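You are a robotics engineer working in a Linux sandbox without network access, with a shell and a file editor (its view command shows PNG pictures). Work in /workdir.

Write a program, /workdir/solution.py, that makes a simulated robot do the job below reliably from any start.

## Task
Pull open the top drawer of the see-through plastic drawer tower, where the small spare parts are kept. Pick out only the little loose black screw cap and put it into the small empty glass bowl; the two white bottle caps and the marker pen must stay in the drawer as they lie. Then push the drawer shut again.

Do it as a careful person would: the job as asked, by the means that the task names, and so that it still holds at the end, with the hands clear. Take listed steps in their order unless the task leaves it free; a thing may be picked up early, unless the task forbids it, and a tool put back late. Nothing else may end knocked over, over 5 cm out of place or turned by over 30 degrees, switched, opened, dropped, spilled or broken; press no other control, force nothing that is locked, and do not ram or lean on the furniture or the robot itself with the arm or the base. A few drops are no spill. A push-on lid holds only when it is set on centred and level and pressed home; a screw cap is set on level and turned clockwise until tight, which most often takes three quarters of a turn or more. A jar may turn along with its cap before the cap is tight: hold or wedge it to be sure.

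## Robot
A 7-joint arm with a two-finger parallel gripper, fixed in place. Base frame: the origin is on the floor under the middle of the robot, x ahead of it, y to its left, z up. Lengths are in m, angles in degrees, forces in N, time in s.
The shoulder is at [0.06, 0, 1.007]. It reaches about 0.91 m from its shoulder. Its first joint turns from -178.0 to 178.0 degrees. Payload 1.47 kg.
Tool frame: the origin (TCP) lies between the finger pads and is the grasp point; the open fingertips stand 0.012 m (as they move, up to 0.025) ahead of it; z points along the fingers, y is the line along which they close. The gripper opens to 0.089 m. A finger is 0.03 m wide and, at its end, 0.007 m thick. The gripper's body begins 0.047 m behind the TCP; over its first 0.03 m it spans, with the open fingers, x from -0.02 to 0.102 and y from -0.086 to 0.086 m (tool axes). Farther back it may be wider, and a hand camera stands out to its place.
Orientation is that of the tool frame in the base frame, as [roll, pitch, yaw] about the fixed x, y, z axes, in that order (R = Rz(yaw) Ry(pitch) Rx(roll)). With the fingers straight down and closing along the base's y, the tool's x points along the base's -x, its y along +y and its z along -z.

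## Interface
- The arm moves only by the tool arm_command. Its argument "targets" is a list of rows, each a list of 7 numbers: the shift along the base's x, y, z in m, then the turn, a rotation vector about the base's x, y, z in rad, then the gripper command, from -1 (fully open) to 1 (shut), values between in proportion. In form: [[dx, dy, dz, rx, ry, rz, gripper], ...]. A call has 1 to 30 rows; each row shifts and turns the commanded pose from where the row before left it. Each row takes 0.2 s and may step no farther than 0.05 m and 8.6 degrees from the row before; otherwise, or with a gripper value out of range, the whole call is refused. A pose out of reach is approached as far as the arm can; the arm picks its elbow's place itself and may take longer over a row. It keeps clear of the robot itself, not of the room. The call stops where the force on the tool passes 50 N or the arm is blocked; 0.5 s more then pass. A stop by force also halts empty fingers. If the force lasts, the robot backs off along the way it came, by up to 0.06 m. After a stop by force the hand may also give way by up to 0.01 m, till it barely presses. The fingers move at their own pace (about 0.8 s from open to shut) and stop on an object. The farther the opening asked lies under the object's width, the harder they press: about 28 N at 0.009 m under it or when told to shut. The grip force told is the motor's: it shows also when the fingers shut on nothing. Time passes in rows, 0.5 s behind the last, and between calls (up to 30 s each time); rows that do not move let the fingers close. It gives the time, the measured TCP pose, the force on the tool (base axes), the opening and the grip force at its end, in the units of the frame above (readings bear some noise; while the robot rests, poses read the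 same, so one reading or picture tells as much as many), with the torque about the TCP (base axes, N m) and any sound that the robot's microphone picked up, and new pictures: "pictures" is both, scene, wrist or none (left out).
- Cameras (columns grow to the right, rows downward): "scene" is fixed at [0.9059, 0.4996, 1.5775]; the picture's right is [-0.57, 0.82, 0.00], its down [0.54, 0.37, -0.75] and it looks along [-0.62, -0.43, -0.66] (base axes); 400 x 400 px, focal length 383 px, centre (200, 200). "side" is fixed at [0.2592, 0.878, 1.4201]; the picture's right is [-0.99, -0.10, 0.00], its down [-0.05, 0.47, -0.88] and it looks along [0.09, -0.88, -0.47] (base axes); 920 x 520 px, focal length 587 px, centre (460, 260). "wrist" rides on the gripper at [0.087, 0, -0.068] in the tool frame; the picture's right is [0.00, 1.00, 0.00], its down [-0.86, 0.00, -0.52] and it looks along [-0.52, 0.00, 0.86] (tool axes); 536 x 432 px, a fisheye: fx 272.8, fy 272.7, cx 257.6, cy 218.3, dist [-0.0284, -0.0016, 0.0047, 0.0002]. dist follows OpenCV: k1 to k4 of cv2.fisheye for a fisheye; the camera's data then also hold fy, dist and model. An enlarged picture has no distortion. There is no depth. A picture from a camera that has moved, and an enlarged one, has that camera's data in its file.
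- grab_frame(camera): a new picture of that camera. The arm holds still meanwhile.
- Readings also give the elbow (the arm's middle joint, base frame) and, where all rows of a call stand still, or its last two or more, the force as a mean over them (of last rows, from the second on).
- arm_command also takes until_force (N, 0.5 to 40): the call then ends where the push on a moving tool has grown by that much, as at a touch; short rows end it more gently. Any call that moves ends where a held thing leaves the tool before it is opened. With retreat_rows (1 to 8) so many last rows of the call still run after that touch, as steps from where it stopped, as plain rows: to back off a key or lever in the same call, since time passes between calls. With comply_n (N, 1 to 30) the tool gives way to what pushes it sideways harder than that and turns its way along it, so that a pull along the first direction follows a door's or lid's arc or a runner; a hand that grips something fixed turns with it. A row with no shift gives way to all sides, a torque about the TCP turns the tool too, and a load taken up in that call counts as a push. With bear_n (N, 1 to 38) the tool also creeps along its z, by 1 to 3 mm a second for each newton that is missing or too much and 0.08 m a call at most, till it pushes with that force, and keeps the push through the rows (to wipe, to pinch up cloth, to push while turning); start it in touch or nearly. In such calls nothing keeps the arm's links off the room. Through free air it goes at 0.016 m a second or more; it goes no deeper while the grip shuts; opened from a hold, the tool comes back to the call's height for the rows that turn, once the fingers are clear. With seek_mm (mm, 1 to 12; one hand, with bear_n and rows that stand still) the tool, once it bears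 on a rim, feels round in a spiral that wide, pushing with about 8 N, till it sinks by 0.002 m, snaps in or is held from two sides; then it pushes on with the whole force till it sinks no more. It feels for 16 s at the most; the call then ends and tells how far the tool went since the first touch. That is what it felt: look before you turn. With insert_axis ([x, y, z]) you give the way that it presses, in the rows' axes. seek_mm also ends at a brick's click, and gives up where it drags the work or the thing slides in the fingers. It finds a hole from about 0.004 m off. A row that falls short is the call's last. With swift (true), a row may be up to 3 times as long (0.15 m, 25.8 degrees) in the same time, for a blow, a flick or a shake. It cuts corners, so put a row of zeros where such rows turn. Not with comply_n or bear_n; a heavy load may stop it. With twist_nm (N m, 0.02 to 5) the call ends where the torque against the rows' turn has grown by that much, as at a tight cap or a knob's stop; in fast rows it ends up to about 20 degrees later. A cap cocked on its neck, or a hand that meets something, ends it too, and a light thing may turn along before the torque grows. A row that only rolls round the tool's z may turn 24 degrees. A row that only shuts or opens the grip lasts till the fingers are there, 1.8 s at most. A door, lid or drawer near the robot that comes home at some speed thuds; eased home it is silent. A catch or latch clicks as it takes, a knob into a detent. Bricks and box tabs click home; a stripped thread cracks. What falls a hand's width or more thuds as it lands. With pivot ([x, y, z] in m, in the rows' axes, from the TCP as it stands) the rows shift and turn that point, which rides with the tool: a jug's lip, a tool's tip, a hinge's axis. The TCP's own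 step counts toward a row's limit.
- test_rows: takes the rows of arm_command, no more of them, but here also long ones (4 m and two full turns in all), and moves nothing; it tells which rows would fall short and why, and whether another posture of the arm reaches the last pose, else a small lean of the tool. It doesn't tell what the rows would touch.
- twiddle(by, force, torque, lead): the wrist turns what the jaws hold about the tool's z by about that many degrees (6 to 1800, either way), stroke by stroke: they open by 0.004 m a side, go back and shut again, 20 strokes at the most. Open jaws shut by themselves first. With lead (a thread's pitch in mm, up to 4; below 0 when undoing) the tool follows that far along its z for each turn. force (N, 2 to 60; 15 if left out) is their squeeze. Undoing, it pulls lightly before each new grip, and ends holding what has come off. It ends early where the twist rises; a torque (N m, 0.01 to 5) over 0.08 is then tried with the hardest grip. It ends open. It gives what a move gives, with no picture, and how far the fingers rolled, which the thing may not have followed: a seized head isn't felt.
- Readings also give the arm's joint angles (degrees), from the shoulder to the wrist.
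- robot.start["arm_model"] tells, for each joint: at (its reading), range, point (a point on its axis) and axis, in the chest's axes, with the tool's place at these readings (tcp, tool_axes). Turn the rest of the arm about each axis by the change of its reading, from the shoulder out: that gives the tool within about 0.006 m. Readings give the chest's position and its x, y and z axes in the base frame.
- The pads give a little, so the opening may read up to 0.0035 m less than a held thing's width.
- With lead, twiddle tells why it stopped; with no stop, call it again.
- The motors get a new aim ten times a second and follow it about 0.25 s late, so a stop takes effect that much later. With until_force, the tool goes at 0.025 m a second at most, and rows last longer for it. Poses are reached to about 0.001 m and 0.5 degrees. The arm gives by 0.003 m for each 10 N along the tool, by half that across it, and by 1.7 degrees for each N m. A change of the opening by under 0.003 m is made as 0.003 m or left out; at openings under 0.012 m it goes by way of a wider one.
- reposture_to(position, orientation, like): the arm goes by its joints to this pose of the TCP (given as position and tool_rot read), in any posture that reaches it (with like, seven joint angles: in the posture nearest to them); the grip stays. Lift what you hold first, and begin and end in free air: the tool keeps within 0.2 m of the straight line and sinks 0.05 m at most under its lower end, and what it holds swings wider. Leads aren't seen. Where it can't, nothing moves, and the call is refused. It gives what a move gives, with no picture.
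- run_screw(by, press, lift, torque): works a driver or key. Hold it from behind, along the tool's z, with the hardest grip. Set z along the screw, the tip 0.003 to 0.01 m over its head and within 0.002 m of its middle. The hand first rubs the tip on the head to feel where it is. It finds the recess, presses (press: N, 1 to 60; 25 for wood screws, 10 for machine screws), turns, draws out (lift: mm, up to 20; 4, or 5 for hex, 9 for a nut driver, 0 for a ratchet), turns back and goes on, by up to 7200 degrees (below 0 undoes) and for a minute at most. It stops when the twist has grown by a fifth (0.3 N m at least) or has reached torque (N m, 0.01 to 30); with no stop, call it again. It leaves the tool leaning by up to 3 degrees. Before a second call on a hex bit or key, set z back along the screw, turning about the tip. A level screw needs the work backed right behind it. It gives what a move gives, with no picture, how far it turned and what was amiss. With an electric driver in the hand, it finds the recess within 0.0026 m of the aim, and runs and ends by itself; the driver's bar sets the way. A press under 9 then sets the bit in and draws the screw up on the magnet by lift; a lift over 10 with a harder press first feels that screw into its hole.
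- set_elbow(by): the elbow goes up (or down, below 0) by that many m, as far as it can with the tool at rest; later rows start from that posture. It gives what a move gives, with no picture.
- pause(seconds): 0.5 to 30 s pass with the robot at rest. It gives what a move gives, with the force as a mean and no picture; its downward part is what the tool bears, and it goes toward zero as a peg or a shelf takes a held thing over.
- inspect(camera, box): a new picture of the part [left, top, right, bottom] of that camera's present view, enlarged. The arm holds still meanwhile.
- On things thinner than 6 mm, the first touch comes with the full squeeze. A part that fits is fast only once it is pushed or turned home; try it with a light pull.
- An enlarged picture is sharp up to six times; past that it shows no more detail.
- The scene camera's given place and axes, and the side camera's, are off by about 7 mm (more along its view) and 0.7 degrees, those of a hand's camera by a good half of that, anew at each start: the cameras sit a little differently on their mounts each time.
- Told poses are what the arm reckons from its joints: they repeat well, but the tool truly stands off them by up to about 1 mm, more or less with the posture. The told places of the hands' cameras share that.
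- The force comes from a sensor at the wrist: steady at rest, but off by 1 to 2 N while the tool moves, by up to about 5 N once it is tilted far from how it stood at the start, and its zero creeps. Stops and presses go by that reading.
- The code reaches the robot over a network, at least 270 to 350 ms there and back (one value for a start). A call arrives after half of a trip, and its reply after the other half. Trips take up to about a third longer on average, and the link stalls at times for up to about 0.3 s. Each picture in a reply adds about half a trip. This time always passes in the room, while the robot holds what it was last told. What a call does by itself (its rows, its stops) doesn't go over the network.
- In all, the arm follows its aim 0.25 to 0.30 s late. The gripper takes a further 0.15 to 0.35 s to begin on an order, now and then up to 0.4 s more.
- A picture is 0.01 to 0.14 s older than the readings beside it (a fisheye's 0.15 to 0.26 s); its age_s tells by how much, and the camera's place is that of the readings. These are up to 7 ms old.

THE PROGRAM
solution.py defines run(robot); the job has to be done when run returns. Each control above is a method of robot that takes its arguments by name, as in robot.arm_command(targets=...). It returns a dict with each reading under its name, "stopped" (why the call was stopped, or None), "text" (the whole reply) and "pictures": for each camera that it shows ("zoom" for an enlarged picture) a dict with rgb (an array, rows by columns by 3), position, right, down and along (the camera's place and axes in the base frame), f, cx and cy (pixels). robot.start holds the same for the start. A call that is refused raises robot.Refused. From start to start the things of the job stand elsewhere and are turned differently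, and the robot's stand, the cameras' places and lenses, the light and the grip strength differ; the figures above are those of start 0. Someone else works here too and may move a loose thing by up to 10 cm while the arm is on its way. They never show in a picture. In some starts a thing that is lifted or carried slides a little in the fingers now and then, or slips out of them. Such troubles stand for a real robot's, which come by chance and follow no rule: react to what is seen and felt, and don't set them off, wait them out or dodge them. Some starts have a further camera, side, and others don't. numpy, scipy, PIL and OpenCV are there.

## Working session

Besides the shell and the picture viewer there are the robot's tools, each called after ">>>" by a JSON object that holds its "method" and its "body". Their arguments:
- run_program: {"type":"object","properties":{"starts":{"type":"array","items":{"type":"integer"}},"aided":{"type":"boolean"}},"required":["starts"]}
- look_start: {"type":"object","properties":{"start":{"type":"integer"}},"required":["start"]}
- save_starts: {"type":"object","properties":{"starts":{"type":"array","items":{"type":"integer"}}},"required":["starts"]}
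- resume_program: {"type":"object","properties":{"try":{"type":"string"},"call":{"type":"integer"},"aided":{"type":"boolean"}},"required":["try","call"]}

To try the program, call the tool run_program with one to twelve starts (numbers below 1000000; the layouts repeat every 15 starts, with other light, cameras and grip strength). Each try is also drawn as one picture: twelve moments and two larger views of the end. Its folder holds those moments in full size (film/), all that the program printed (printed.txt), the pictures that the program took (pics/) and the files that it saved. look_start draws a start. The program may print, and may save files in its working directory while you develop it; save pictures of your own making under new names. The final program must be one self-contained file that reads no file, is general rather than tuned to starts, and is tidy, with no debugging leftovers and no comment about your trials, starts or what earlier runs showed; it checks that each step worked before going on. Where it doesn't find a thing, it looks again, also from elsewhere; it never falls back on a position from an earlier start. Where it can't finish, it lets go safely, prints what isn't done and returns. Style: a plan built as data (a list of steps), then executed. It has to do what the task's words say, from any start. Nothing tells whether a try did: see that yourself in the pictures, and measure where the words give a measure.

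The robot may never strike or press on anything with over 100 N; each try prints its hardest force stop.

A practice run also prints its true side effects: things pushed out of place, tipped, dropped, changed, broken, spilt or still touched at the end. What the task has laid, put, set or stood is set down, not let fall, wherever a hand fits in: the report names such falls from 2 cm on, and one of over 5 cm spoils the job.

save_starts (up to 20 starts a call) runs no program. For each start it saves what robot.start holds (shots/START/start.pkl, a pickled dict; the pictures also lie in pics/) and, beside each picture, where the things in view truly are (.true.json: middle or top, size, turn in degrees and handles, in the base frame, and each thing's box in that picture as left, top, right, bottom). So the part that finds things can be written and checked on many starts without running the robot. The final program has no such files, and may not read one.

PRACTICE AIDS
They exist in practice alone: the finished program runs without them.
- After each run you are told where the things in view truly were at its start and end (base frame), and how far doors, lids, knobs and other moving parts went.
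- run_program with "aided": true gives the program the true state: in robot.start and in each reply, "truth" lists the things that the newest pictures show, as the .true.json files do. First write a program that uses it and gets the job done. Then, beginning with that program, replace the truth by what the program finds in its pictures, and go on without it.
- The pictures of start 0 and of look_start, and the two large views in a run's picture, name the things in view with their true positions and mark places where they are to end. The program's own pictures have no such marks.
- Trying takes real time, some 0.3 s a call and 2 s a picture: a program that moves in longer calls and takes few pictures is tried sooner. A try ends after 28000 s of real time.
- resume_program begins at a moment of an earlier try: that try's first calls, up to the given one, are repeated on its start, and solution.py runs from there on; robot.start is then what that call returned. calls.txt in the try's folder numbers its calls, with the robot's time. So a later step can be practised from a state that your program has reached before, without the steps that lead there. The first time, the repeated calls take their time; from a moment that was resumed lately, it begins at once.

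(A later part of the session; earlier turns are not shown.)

```bash
cd /workdir && ls dev runs shots && cat dev/p0_head.py dev/p1_stub.py
```

```text
dev:
base.py
cam.py
kin.py
mont.py
p0_head.py
p1_stub.py
p2_motion.py
p3_aided.py
truth.py

runs:
002_start0
003_start0
004_start0
005_start0
006_start1
006_start2
006_start3
006_start4
006_start5
006_start6
006_start7
007_start1
007_start5
007_start6
008_start10
008_start11
008_start12
008_start13
008_start14
008_start6
008_start8
008_start9

shots:
0
1
10
11
12
13
14
2
3
4
5
6
7
8
9
"""Moves the little black screw cap from the top drawer of the plastic tower into the glass bowl.

The job is the list PLAN at the end of this file. Places on the tower are given in its own frame:
the origin is on the floor under its middle, x points out of its front and z points up.
"""
from collections import namedtuple

import cv2
import numpy as np
from scipy import ndimage, optimize
from scipy.spatial.transform import Rotation

OUT, ACROSS, UP = np.eye(3)

# Sizes of the things of the job (m).
HALF = 0.195                      # half the side of the tower's square top
TOP, TOP_THICK = 0.88, 0.01
TIER = 0.218                      # from one drawer to the next
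TRAVEL = 0.304                    # of the top drawer
FLOOR, RIM = 0.665, 0.866         # heights of the top drawer's floor and of its walls
INNER_HALF, INNER_DEPTH = 0.176, 0.372
LIP_HEIGHT, LIP_SIZE, LIP_HALF = 0.849, 0.024, 0.09
CAP_WIDTH, CAP_HEIGHT = 0.018, 0.0125
BOWL_RADIUS, BOWL_RIM, BOWL_FLOOR = 0.076, 0.957, 0.884
AISLE = 0.58                      # the room in front of the tower that the arm allows itself

# The hand (m).
FULL_OPENING = 0.089
TIP_AHEAD, FINGER_HALF = 0.0245, 0.015

Pose = namedtuple("Pose", "position axes")


class Trouble(Exception):
    """A step did not work."""


def unit(vector):
    return vector / np.maximum(np.linalg.norm(vector, axis=-1, keepdims=True), 1e-12)


def turn(rotvec):
    return Rotation.from_rotvec(rotvec).as_matrix()


def heading(angle):
    return np.array([np.cos(angle), np.sin(angle), 0.0])


def tool_axes(fingers, camera_side):
    """The tool's axes with the fingers along one direction and the camera toward another."""
    z = unit(np.asarray(fingers, float))
    x = unit(camera_side - (camera_side @ z) * z)
    return np.column_stack([x, np.cross(z, x), z])


def shifted(pose, by):
    return Pose(pose.position + by, pose.axes)


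class Tower:
    """The tower's frame within the base frame."""

    def __init__(self, x, y, yaw):
        self.place = np.array([x, y, yaw])
        self.origin = np.array([x, y, 0.0])
        self.axes = turn(yaw * UP)
        self.out = self.axes[:, 0]

    def to_base(self, points):
        return self.origin + np.asarray(points) @ self.axes.T

    def to_local(self, points):
        return (np.asarray(points) - self.origin) @ self.axes

    def pose(self, position, axes):
        return Pose(self.to_base(position), self.axes @ axes)


def out(*a):
    with open("log.txt", "a") as f:
        print(*a, file=f)


def log(kind, *a):
    if kind == "send":
        n, o, r = a
        out(f"  t={r['time_s']} rows={n} {o or ''} p={r['position']} F={r['ft_force']} w={r['width']} q={r['joint angles']} {r['stopped'] or ''} {r.get('sound','')}")
    else:
        out(" ", kind, *a)


class View:
    def __init__(self, picture, tool):
        self.picture, self.tool = picture, tool


def truth_of(truth, name):
    for t in truth or []:
        if name in t["name"]:
            return t
```

```bash
cd /workdir && cat dev/p2_motion.py
```

```text
# ---------------------------------------------------------------------------------------------
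# Moving the arm
# ---------------------------------------------------------------------------------------------

# Balls (x, y, z, radius) in the tool frame that cover the hand, its camera and the last link.
HAND_BALLS = np.array([
    (0.094, 0, -0.079, 0.026), (0.064, 0, -0.105, 0.014), (0.042, 0, -0.125, 0.014),
    (0, 0.024, -0.072, 0.029), (0, -0.024, -0.072, 0.029), (0, 0.018, -0.115, 0.04),
    (0, -0.018, -0.115, 0.04), (-0.046, 0, -0.1, 0.022), (-0.046, 0, -0.125, 0.022),
    (0, 0, -0.165, 0.052), (0, 0, -0.21, 0.044), (0, 0, -0.255, 0.046)])
# Balls of one finger and its linkage; y counts from the finger's pad.
FINGER_BALLS = np.array([
    (0.008, 0.004, 0.012, 0.008), (-0.008, 0.004, 0.012, 0.008), (0, 0.006, -0.008, 0.016),
    (0, 0.014, -0.03, 0.018), (0, 0.034, -0.062, 0.017)])
# Balls of the forearm: back along it from the wrist, aside along the wrist's axis, radius.
FOREARM_BALLS = np.array([
    (0, 0.0, 0.05), (0, 0.06, 0.045), (0.06, 0.06, 0.045), (0.13, 0.035, 0.048), (0.2, 0, 0.05)])
# Balls of the elbow: aside along its axis, radius.
ELBOW_BALLS = np.array([(0, 0.065), (0.07, 0.065)])
# The robot's own stand: table, column and mast, as boxes in the base frame.
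STAND = np.array([
    [(-0.15, -0.145, 0), (0.17, 0.215, 0.74)], [(0, -0.06, 0), (0.12, 0.06, 1.07)],
    [(-0.135, 0.135, 0), (-0.065, 0.205, 2)]])

Route = namedtuple("Route", "cost poses")


def box_distance(points, boxes):
    """Signed distance of each point from the nearest of the boxes (low corner, high corner)."""
    beyond = np.maximum(boxes[:, 0] - points[..., None, :], points[..., None, :] - boxes[:, 1])
    outside = np.linalg.norm(np.maximum(beyond, 0), axis=-1)
    return (outside + np.minimum(beyond.max(-1), 0)).min(-1)


class Room:
    """What the arm has to keep off: tower, drawer, bowl, the wall and the robot's stand."""

    def __init__(self, tower=None, slide=0.0, bowl=None, lip=True):
        self.tower, self.bowl = tower, bowl
        front, side = HALF + slide, INNER_HALF
        boxes = [[(-HALF, -HALF, 0), (HALF, HALF, FLOOR - 0.01)],
                 [(-HALF, -HALF, TOP - TOP_THICK), (HALF, HALF, TOP)],
                 [(-HALF, side, 0), (HALF, HALF, TOP)], [(-HALF, -HALF, 0), (HALF, -side, TOP)],
                 [(0, side, FLOOR), (front, side + 0.01, RIM)],
                 [(0, -side - 0.01, FLOOR), (front, -side, RIM)],
                 [(0, -side, FLOOR - 0.015), (front, side, FLOOR - 0.01)],
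                 [(front - 0.005, -side, FLOOR), (front, side, RIM)],
                 [(-1, -3, 0), (-HALF - 0.01, 3, 3)], [(HALF + AISLE, -3, 0), (3, 3, 3)]]
        if lip:
            boxes.append([(front, -LIP_HALF, LIP_HEIGHT - LIP_SIZE / 2),
                          (front + LIP_SIZE + 0.003, LIP_HALF, LIP_HEIGHT + LIP_SIZE / 2)])
        if bowl is None:
            reach = HALF + 0.04
            boxes.append([(-reach, -reach, TOP + 0.03), (reach, reach, BOWL_RIM)])
        self.boxes = np.array(boxes, float)

    def distance(self, points):
        nearest = box_distance(points, STAND)
        if self.tower is None:
            return nearest
        local = self.tower.to_local(points)
        nearest = np.minimum(nearest, box_distance(local, self.boxes))
        if self.bowl is not None:
            radius = np.linalg.norm(local[..., :2] - self.bowl[:2], axis=-1)
            above = local[..., 2] - BOWL_RIM
            glass = np.where(above > 0, np.hypot(radius - BOWL_RADIUS, above),
                             np.abs(np.hypot(radius, above) - BOWL_RADIUS))
            nearest = np.minimum(nearest, glass - 0.003)
        return nearest


class Kinematics:
    """The arm's model, worked for many postures at once."""

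    def __init__(self, start):
        model = start["arm_model"]
        chest, axes = np.array(start["chest position"]), np.array(start["chest axes"])
        self.rest, self.limits = np.radians(model["at"]), np.radians(model["range"])
        self.points = chest + np.array(model["point"]) @ axes
        self.directions = unit(np.array(model["axis"]) @ axes)
        self.tcp = chest + np.array(model["tcp"]) @ axes
        self.tool = Rotation.from_matrix((np.array(model["tool_axes"]) @ axes).T).as_matrix()
        self.shoulder = self.points[1]
        self.span = (np.linalg.norm(self.points[3] - self.shoulder)
                     + np.linalg.norm(self.points[5] - self.points[3]))

    def forward(self, joints):
        """The tool's pose, and a point and the direction of each joint's axis."""
        spin, shift = np.tile(np.eye(3), (len(joints), 1, 1)), np.zeros((len(joints), 3))
        points, directions = [], []
        for point, direction, angle in zip(self.points, self.directions, (joints - self.rest).T):
            points.append(spin @ point + shift)
            directions.append(spin @ direction)
            spin = spin @ turn(angle[:, None] * direction)
            shift = points[-1] - spin @ point
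        tool = Pose(spin @ self.tcp + shift, spin @ self.tool)
        return tool, np.stack(points, 1), np.stack(directions, 1)

    def follow(self, joints, aim, locked=()):
        """The postures that reach nearby poses with the least motion of the free joints."""
        for _ in range(2):
            tool, points, directions = self.forward(joints)
            lever = np.cross(directions, tool.position[:, None] - points)
            jacobian = np.concatenate([lever, 0.3 * directions], 2)
            jacobian[:, list(locked)] = 0
            twist = 0.5 * np.cross(tool.axes, aim.axes, axis=1).sum(2)
            error = np.concatenate([aim.position - tool.position, 0.3 * twist], 1)
            damped = jacobian.transpose(0, 2, 1) @ jacobian + 2e-5 * np.eye(6)
            step = (jacobian @ np.linalg.solve(damped, error[..., None]))[..., 0]
            joints = joints + np.clip(step, -0.3, 0.3)
        return joints

    def margins(self, joints, aim, room, opening):
        """How far the postures are from the room (m), the joint limits (rad) and the aim (m)."""
        tool, points, directions = self.forward(joints)
        finger = FINGER_BALLS + (0, opening / 2, 0, 0)
        hand = np.vstack([HAND_BALLS, finger, finger * (1, -1, 1, 1)])
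        wrist = points[:, 5]
        centres = np.concatenate([
            tool.position[:, None] + hand[:, :3] @ tool.axes.transpose(0, 2, 1),
            wrist[:, None] - FOREARM_BALLS[:, :2] @ directions[:, 4:6],
            points[:, 3:4] - ELBOW_BALLS[:, :1] @ directions[:, 3:4]], 1)
        radii = np.r_[hand[:, -1], FOREARM_BALLS[:, -1], ELBOW_BALLS[:, -1]]
        gap = (room.distance(centres) - radii).min(1)
        play = np.minimum(joints - self.limits[:, 0], self.limits[:, 1] - joints).min(1)
        stretch = np.linalg.norm(wrist - self.shoulder, axis=1) / self.span
        play = np.minimum(play, 2 * np.arccos(np.minimum(stretch, 1)) - 0.15)
        return gap, play, np.linalg.norm(aim.position - tool.position, axis=1)


class Leg:
    """The ways from many poses to as many others. The fingers swing along the shortest arc while
    the hand rolls about them, the long way round if asked. With a hub, the tool keeps to an arc
    round that point instead of a straight line."""

    def __init__(self, start, end, long_way=False, hub=None):
        self.start, self.end, self.hub = start, end, hub
        first, last = start.axes[..., 2], end.axes[..., 2]
        normal = np.cross(first, last)
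        angle = np.arctan2(np.linalg.norm(normal, axis=-1), (first * last).sum(-1))
        self.swing = unit(normal) * angle[..., None]
        rest = np.swapaxes(turn(self.swing) @ start.axes, -1, -2) @ end.axes
        roll = np.arctan2(rest[..., 1, 0], rest[..., 0, 0])
        self.roll = roll - 2 * np.pi * np.where(roll > 0, 1, -1) * long_way
        self.angle = np.max(np.hypot(angle, self.roll))
        marks = np.array([self.at(share).position for share in np.linspace(0, 1, 5)])
        self.length = 4 * np.linalg.norm(np.diff(marks, axis=0), axis=-1).max()

    def at(self, share):
        position = self.start.position + share * (self.end.position - self.start.position)
        if self.hub is not None:
            first, last = ((p.position - self.hub) @ (1, 1j, 0) for p in (self.start, self.end))
            flat = ((abs(first) + share * (abs(last) - abs(first)))
                    * np.exp(1j * (np.angle(first) + share * (np.angle(last) - np.angle(first)))))
            position = np.stack([self.hub[0] + flat.real, self.hub[1] + flat.imag,
                                 position[..., 2]], -1)
        roll = turn(share * self.roll[..., None] * UP)
        return Pose(position, turn(share * self.swing) @ self.start.axes @ roll)

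    def poses(self, stride, eased=False):
        """Poses along the way, at most a stride and 8 degrees apart."""
        rows = max(self.length / stride, self.angle / 0.14, 1)
        if not eased:
            return [self.at(share) for share in np.linspace(0, 1, int(np.ceil(rows)) + 1)[1:]]
        ramp = np.arange(1, int(np.ceil(rows)) + 4)
        pace = np.minimum(np.minimum(ramp, ramp[::-1]), 4)
        return [self.at(share) for share in np.cumsum(pace) / pace.sum()]


class Arm:
    """The robot's controls, in terms of poses."""

    def __init__(self, robot):
        self.robot, self.reading = robot, robot.start
        self.model = Kinematics(robot.start)
        self.opening = FULL_OPENING

    @property
    def pose(self):
        axes = Rotation.from_euler("xyz", self.reading["tool_rot"], degrees=True).as_matrix()
        return Pose(np.array(self.reading["position"], float), axes)

    @property
    def width(self):
        return self.reading["width"]

    def rows(self, poses):
        grip = 1 - 2 * self.opening / FULL_OPENING
        rows = []
        for last, pose in zip([self.pose] + poses, poses):
            twist = Rotation.from_matrix(pose.axes @ last.axes.T).as_rotvec()
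            rows.append([*map(float, pose.position - last.position), *map(float, twist), grip])
        return rows

    def send(self, rows, **options):
        """Runs the rows. Returns why they were stopped, or None."""
        for first in range(0, len(rows), 30):
            self.reading = self.robot.arm_command(targets=rows[first:first + 30], **options)
            log("send", len(rows), options, self.reading)
            if self.reading["stopped"]:
                return self.reading["stopped"]
        return None

    def grip(self, opening):
        self.opening = opening
        self.send(self.rows([self.pose]))

    def run(self, poses):
        stopped = self.send(self.rows(poses))
        miss = np.linalg.norm(self.pose.position - poses[-1].position)
        if miss > 0.012:
            raise Trouble(f"the arm ended {miss:.3f} m off its aim ({stopped})")

    def move(self, pose, stride=0.04, eased=False):
        self.run(Leg(self.pose, pose).poses(stride, eased))

    def feel(self, by, force, stride=0.003):
        """Creeps along a line until the push has grown by the force. Tells whether it has."""
        poses = Leg(self.pose, shifted(self.pose, by)).poses(stride)
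        return "force" in (self.send(self.rows(poses), until_force=force) or "")

    def look(self, camera="wrist"):
        reply = self.robot.grab_frame(camera=camera)
        self.truth = reply.get("truth")
        return View(reply["pictures"][camera], self.pose if camera == "wrist" else None)

    def untwist(self, room):
        """Takes the twist out of the upper arm with the tool in place, which frees the shoulder."""
        joints = np.radians([self.reading["joint angles"]])
        if abs(joints[0, 2]) < np.radians(35):
            return
        position, orientation = self.reading["position"], self.reading["tool_rot"]
        aim = self.model.forward(joints)[0]
        stages = int(np.ceil(abs(joints[0, 2]) / np.radians(30)))
        for twists in np.linspace(joints[0, 2], 0, 6 * stages + 1)[1:].reshape(stages, 6):
            for twist in twists:
                joints[0, 2] = twist
                joints = self.model.follow(joints, aim, locked=[2])
                gap, play, miss = self.model.margins(joints, aim, room, self.opening)
                if gap[0] < 0.02 or play[0] < 0.04 or miss[0] > 0.003:
                    return
            try:
                self.reading = self.robot.reposture_to(
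                    position=position, orientation=orientation, like=np.degrees(joints[0]).tolist())
                log("send", 0, "untwist", self.reading)
            except self.robot.Refused:
                return

    def rate(self, routes, long_way, room, opening, least_gap):
        """The cost of each route by the arm's model; infinite where it can't be driven."""
        count = len(routes)
        joints = np.tile(np.radians(self.reading["joint angles"]), (count, 1))
        last = Pose(*(np.array([part] * count) for part in self.pose))
        least_gap = min(least_gap, self.model.margins(joints, last, room, opening)[0][0] - 0.002)
        cost = np.array([route.cost for route in routes], float)
        for index, poses in enumerate(zip(*(route.poses for route in routes))):
            pose = Pose(*(np.array(part) for part in zip(*poses)))
            leg = Leg(last, pose) if index else Leg(last, pose, long_way, self.model.shoulder)
            margins = []
            for aim in leg.poses(0.025):
                before, joints = joints, self.model.follow(joints, aim)
                cost += 0.1 * np.linalg.norm(joints - before, axis=1)
                margins.append(self.model.margins(joints, aim, room, opening))
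            gap, play, _ = np.min(margins, 0)
            miss = np.max(margins, 0)[2]
            cost += 4 * np.maximum(1 - gap / 0.025, 0) ** 2 + 3 * np.maximum(1 - play / 0.4, 0) ** 2
            cost[(gap < least_gap) | (play < 0.04) | (miss > 0.003)] = np.inf
            last = pose
        return cost

    def begin(self, routes, room, opening=None, least_gap=0.004, stride=0.04):
        """Picks the best of the routes that is clear and in reach, drives to its first pose and
        returns its poses."""
        opening = self.opening if opening is None else opening
        self.untwist(room)
        costs = np.array([self.rate(routes, way, room, opening, least_gap) for way in (0, 1)])
        for flat in np.argsort(costs, axis=None)[:12]:
            long_way, index = np.unravel_index(flat, costs.shape)
            if np.isinf(costs[long_way, index]):
                break
            poses = routes[index].poses
            way = Leg(self.pose, poses[0], long_way, self.model.shoulder)
            test = self.robot.test_rows(targets=self.rows(way.poses(0.15)[1::3] + poses))
            log("route", index, long_way, costs[long_way, index], np.isfinite(costs).sum(), test["text"])
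            if "every row is in reach" in test["text"]:
                self.run(way.poses(stride))
                return poses
        raise Trouble("the arm has no clear way there")
```

```bash
cd /workdir && cat dev/p3_aided.py; cat dev/cam.py dev/truth.py dev/mont.py
```

```text
import pickle
class Job:
    def __init__(self, robot):
        self.robot, self.arm = robot, Arm(robot)
        self.tower, self.slide, self.bowl, self.cap = None, 0.0, None, None
        self.saved = []
    def room(self, **k):
        return Room(self.tower, self.slide, self.bowl, **k)
    def look(self, name):
        v = self.arm.look()
        self.saved.append(dict(name=name, picture=v.picture, tool=tuple(v.tool), truth=self.arm.truth, slide=self.slide, q=self.arm.reading["joint angles"]))
        pickle.dump(self.saved, open("views.pkl", "wb"))
        for key, nm in (("bowl", "glass bowl"), ("cap", "vial cap")):
            t = truth_of(self.arm.truth, nm)
            if t:
                setattr(self, key, self.tower.to_local(t["centre"]))
        out("look", name, "bowl", self.bowl, "cap", self.cap)


def down(side):
    return tool_axes(-UP, heading(side))


def find_tower(job):
    d = truth_of(job.robot.start["truth"], "top drawer")
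    n = unit(np.array(d["axis"])); c = np.array(d["handles"][0]) - 0.22 * n
    job.tower = tower = Tower(c[0], c[1], np.arctan2(n[1], n[0]))
    arm = job.arm
    side = np.sign(tower.to_local(arm.model.shoulder)[1])
    arm.begin([Route(3 * a + 5 * (1.08 - z), [tower.pose(0.34 * heading(side * a) + z * UP, down(side * a))])
               for a in (0.2, 0.5, 0.8) for z in (1.08, 1.03)], job.room())
    job.look("front")
    arm.begin([Route(5 * y, [tower.pose((0.33, side * y, 1.03), down(-side * 1.1))]) for y in (-0.08, 0, 0.08, 0.16)], job.room())
    job.look("oblique")


def handle_routes(job, begin, end):
    routes = []
    for yaw in np.radians(np.arange(-35, 36, 7)):
        for side in (1, -1):
            axes = tool_axes(-heading(yaw), side * ACROSS)
            x = HALF + TIP_AHEAD * np.cos(yaw) + FINGER_HALF * abs(np.sin(yaw)) + 0.002
            y = TIP_AHEAD * np.sin(yaw)
            places = [(x + begin + 0.04, y, LIP_HEIGHT + 0.16), (x + begin + 0.04, y, LIP_HEIGHT), (x + end + 0.04, y, LIP_HEIGHT), (x + end + 0.04, y, LIP_HEIGHT + 0.16)]
            routes.append(Route(yaw ** 2, [job.tower.pose(p, axes) for p in places]))
    return routes


def take_handle(job, end):
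    arm = job.arm
    room = Room(job.tower, min(job.slide, end), job.bowl)
    poses = arm.begin(handle_routes(job, job.slide, end), room, opening=0.046)
    out("handle axes", job.tower.axes.T @ poses[0].axes[:, 2], job.tower.axes.T @ poses[0].axes[:, 0])
    arm.opening = 0.046
    arm.move(poses[1])
    job.look("handle")
    return poses


def open_drawer(job):
    arm, o, tower = job.arm, job.tower.out, job.tower
    poses = take_handle(job, 0.12)
    arm.move(shifted(poses[1], -0.028 * o), 0.015)
    out("touch", arm.feel(-0.025 * o, 3), (arm.pose.position - poses[1].position) @ o + 0.042)
    arm.move(shifted(arm.pose, 0.002 * o))
    arm.grip(0.0)
    arm.move(shifted(arm.pose, 0.12 * o), 0.02, True)
    job.slide = 0.12
    arm.grip(0.046)
    arm.move(poses[2])
    arm.move(poses[3])
    routes = []
    for side in np.radians(np.arange(0, 360, 30)):
        for y in (-0.06, 0, 0.06):
            axes = down(side)
            x = HALF - 0.003 - FINGER_HALF * abs(axes[0, 0]) - 0.01 * abs(axes[0, 1]) - 0.012
            routes.append(Route(5 * abs(y) + abs(np.sin(2 * side)), [tower.pose(p, axes) for p in [(x + 0.12, y, RIM + 0.12), (x + 0.12, y, RIM)]]))
    arm.opening = 0.0
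    poses = arm.begin(routes, job.room())
    out("hook axes", tower.axes.T @ poses[0].axes[:, 0], tower.to_local(poses[1].position))
    arm.move(poses[1], 0.025, True)
    out("wall", arm.feel(0.025 * o, 2), (arm.pose.position - poses[1].position) @ o)
    arm.move(shifted(poses[1], (0.012 + TRAVEL - 0.12 - 0.015) * o), 0.02, True)
    out("end", arm.feel(0.035 * o, 6), (arm.pose.position - poses[1].position) @ o - 0.012 + 0.12)
    job.slide = TRAVEL
    arm.move(shifted(arm.pose, -0.012 * o))
    arm.move(shifted(arm.pose, 0.09 * UP))


def leanings(tilts):
    yield 0.0, np.eye(3)
    for tilt in np.radians(tilts):
        for toward in np.radians(np.arange(0, 360, 45)):
            yield tilt, turn(tilt * heading(toward))


def pick_cap(job):
    arm, tower = job.arm, job.tower
    arm.opening = FULL_OPENING
    side = np.sign(tower.to_local(arm.model.shoulder)[1])
    arm.begin([Route(0, [tower.pose((0.33, -0.03 * side, 0.95), down(0))])], job.room())
    job.look("drawer")
    arm.begin([Route(0, [tower.pose((0.33, 0.04 * side, 0.95), down(0))])], job.room())
    job.look("drawer2")
    routes = []
    for side in np.radians(np.arange(0, 360, 15)):
        for tilt, lean in leanings([10, 20]):
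            axes = lean @ down(side)
            grasp = np.r_[job.cap[:2], FLOOR + 0.002 + FINGER_HALF * abs(axes[2, 0]) + 0.02 * abs(axes[2, 1])] - TIP_AHEAD * axes[:, 2]
            routes.append(Route(20 * tilt ** 2 + 40 * axes[2, 1] ** 2, [tower.pose(grasp - d * axes[:, 2], axes) for d in (0.24, 0.05, 0)]))
    arm.opening = 0.04
    poses = arm.begin(routes, job.room())
    out("cap axes", tower.axes.T @ poses[0].axes[:, 2], tower.axes.T @ poses[0].axes[:, 0])
    arm.move(poses[1])
    old = job.cap.copy()
    job.look("hover")
    by = tower.axes @ (job.cap - old) * (1, 1, 0)
    out("moved", by)
    poses = [shifted(p, by) for p in poses]
    arm.move(poses[1])
    arm.move(shifted(poses[2], 0.008 * UP), 0.015)
    job.look("low")
    out("floor", arm.feel(-0.016 * UP, 3, 0.002), arm.pose.position[2] - poses[2].position[2])
    arm.move(shifted(arm.pose, 0.002 * UP))
    arm.grip(0.0)
    arm.move(poses[1], 0.02)
    job.look("lifted")
    arm.move(poses[0])


def place_cap(job):
    arm, tower = job.arm, job.tower
    arm.move(Pose(np.r_[arm.pose.position[:2], 1.01], arm.pose.axes))
    routes = []
    for side in np.radians(np.arange(0, 360, 15)):
        for tilt, lean in leanings([10, 20, 27]):
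            axes = lean @ down(side)
            drop = np.r_[job.bowl[:2], BOWL_FLOOR + 0.012 + FINGER_HALF * abs(axes[2, 0]) + 0.02 * abs(axes[2, 1])] - TIP_AHEAD * axes[:, 2]
            routes.append(Route(10 * tilt ** 2 + 20 * axes[2, 1] ** 2, [tower.pose(drop + d * UP, axes) for d in (0.10, 0)]))
    poses = arm.begin(routes, job.room(), opening=0.03, least_gap=0.0)
    out("bowl axes", tower.axes.T @ poses[0].axes[:, 2], tower.axes.T @ poses[0].axes[:, 0])
    old = job.bowl.copy()
    job.look("bowl")
    by = tower.axes @ (job.bowl - old) * (1, 1, 0)
    out("moved", by)
    poses = [shifted(p, by) for p in poses]
    arm.move(poses[0])
    arm.move(poses[1], 0.02)
    out("bowl floor", arm.feel(-0.02 * UP, 2, 0.002), arm.pose.position[2] - poses[1].position[2])
    arm.move(shifted(arm.pose, 0.001 * UP))
    arm.grip(0.03)
    arm.move(poses[0], 0.02)
    arm.grip(FULL_OPENING)
    job.look("placed")


def shut_drawer(job):
    arm, o, tower = job.arm, job.tower.out, job.tower
    corners = np.array([(x, y, TIP_AHEAD) for x in (-FINGER_HALF, FINGER_HALF) for y in (-0.007, 0.007)])
    routes = []
    for tilt in np.radians([35, 50]):
        for yaw in np.radians([-30, 0, 30]):
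            for roll in np.radians([-90, 0, 90]):
                axes = tool_axes(-np.sin(tilt) * heading(yaw) - np.cos(tilt) * UP, -UP) @ turn(roll * UP)
                tips = corners @ axes.T
                tip = tips[tips[:, 0] < tips[:, 0].min() + 0.002].mean(0)
                shut = np.array([HALF + LIP_SIZE + 0.003, 0, LIP_HEIGHT]) - tip
                places = [shut + (job.slide + 0.02, 0, 0.13), shut + (job.slide + 0.02, 0, 0), shut + (0.02, 0, 0), shut + (0.06, 0, 0.13)]
                routes.append(Route(abs(yaw), [tower.pose(p, axes) for p in places]))
    arm.opening = 0.0
    poses = arm.begin(routes, Room(tower, 0.0, job.bowl))
    out("push axes", tower.axes.T @ poses[0].axes[:, 2], tower.axes.T @ poses[0].axes[:, 0])
    arm.move(poses[1], 0.03, True)
    job.look("push")
    out("lip", arm.feel(-0.035 * o, 2), (poses[1].position - arm.pose.position) @ o - 0.02)
    arm.move(shifted(poses[2], -0.005 * o), 0.02, True)
    out("end", arm.feel(-0.035 * o, 6), (arm.pose.position - poses[2].position) @ o + 0.02)
    job.slide = 0.0
    arm.move(poses[2])
    arm.move(poses[3])
    arm.opening = FULL_OPENING
    side = np.sign(tower.to_local(arm.model.shoulder)[1])
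    arm.begin([Route(3 * a + 5 * (1.08 - z), [tower.pose(0.34 * heading(side * a) + z * UP, down(side * a))])
               for a in (0.2, 0.5, 0.8) for z in (1.08, 1.03)], job.room())
    job.look("end")


def run(robot):
    np.set_printoptions(precision=4, suppress=True)
    job = Job(robot)
    for step in (find_tower, open_drawer, pick_cap, place_cap, shut_drawer):
        out(step.__name__)
        try:
            step(job)
        except Trouble as e:
            print("TROUBLE", e)
            return
import numpy as np, cv2, json, pickle
from PIL import Image
def load(path):
    d=json.load(open(path.replace('.png','.json'))); d['rgb']=np.array(Image.open(path).convert('RGB'))
    return d
def axes(p): return np.array([p['right'],p['down'],p['along']],float)
def project(p,X):
    X=np.asarray(X,float); c=(X-np.array(p['position']))@axes(p).T
    if p.get('model')=='fisheye':
        r=np.hypot(c[...,0],c[...,1]); th=np.arctan2(r,c[...,2]); k=p['dist']
        td=th*(1+k[0]*th**2+k[1]*th**4+k[2]*th**6+k[3]*th**8); s=td/np.maximum(r,1e-9)
    else: s=1/np.maximum(c[...,2],1e-6)
    return np.stack([p['cx']+p['f']*c[...,0]*s,p['cy']+p.get('fy',p['f'])*c[...,1]*s],-1)
def rays(p,uv):
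    uv=np.asarray(uv,float); x=(uv[...,0]-p['cx'])/p['f']; y=(uv[...,1]-p['cy'])/p.get('fy',p['f'])
    if p.get('model')=='fisheye':
        td=np.hypot(x,y); th=td.copy(); k=p['dist']
        for _ in range(8): th=td/(1+k[0]*th**2+k[1]*th**4+k[2]*th**6+k[3]*th**8)
        s=np.sin(th)/np.maximum(td,1e-9); c=np.stack([x*s,y*s,np.cos(th)],-1)
    else: c=np.stack([x,y,np.ones_like(x)],-1)
    d=c@axes(p); return d/np.linalg.norm(d,axis=-1,keepdims=True)
def onz(p,uv,z):
    d=rays(p,uv); o=np.array(p['position']); return o+d*((z-o[2])/d[...,2:3])
def tri(obs):
    A=np.zeros((3,3));b=np.zeros(3)
    for p,uv in obs:
        d=rays(p,uv); M=np.eye(3)-np.outer(d,d); A+=M; b+=M@np.array(p['position'])
    return np.linalg.solve(A,b)
def stretch(rgb,lo=2,hi=98):
    a,b=np.percentile(rgb,[lo,hi]); return np.clip((rgb-a)/(b-a)*255,0,255).astype(np.uint8)
import json,pickle,numpy as np,glob
def start(s): return pickle.load(open(f'/workdir/shots/{s}/start.pkl','rb'))
def things(s):
    seen={}
    for f in glob.glob(f'/workdir/shots/{s}/pics/000_*.true.json'):
        for t in json.load(open(f))['things']: seen[t['name']]=t
    return seen
def tower(s):
    d=things(s)['top drawer tower drawer']; n=np.array(d['axis']); n/=np.linalg.norm(n)
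    c=np.array(d['handles'][0])-0.22*n; return np.array([c[0],c[1],np.arctan2(n[1],n[0])])
import sys
from PIL import Image, ImageDraw
out=sys.argv[1]; cols=int(sys.argv[2]); fs=sys.argv[3:]
ims=[Image.open(f).convert('RGB') for f in fs]
w=max(i.width for i in ims); h=max(i.height for i in ims)
W=Image.new('RGB',(w*cols,h*((len(ims)+cols-1)//cols)))
for k,i in enumerate(ims):
    ImageDraw.Draw(i).text((3,3),'/'.join(fs[k].split('/')[-3:]),fill=(255,255,0))
    W.paste(i,(w*(k%cols),h*(k//cols)))
W.save(out)
```

```bash
cd /workdir && python dev/mont.py /tmp/m1.png 4 shots/{0,1,2,3,4,5,6,7}/pics/000_wrist.png && python dev/mont.py /tmp/m2.png 4 shots/{8,9,10,11,12,13,14}/pics/000_wrist.png && python dev/mont.py /tmp/m3.png 5 shots/{0,1,2,3,4,5,6,7,8,9,10,11,12,13,14}/pics/000_scene.png
```

```text
(no output)
```

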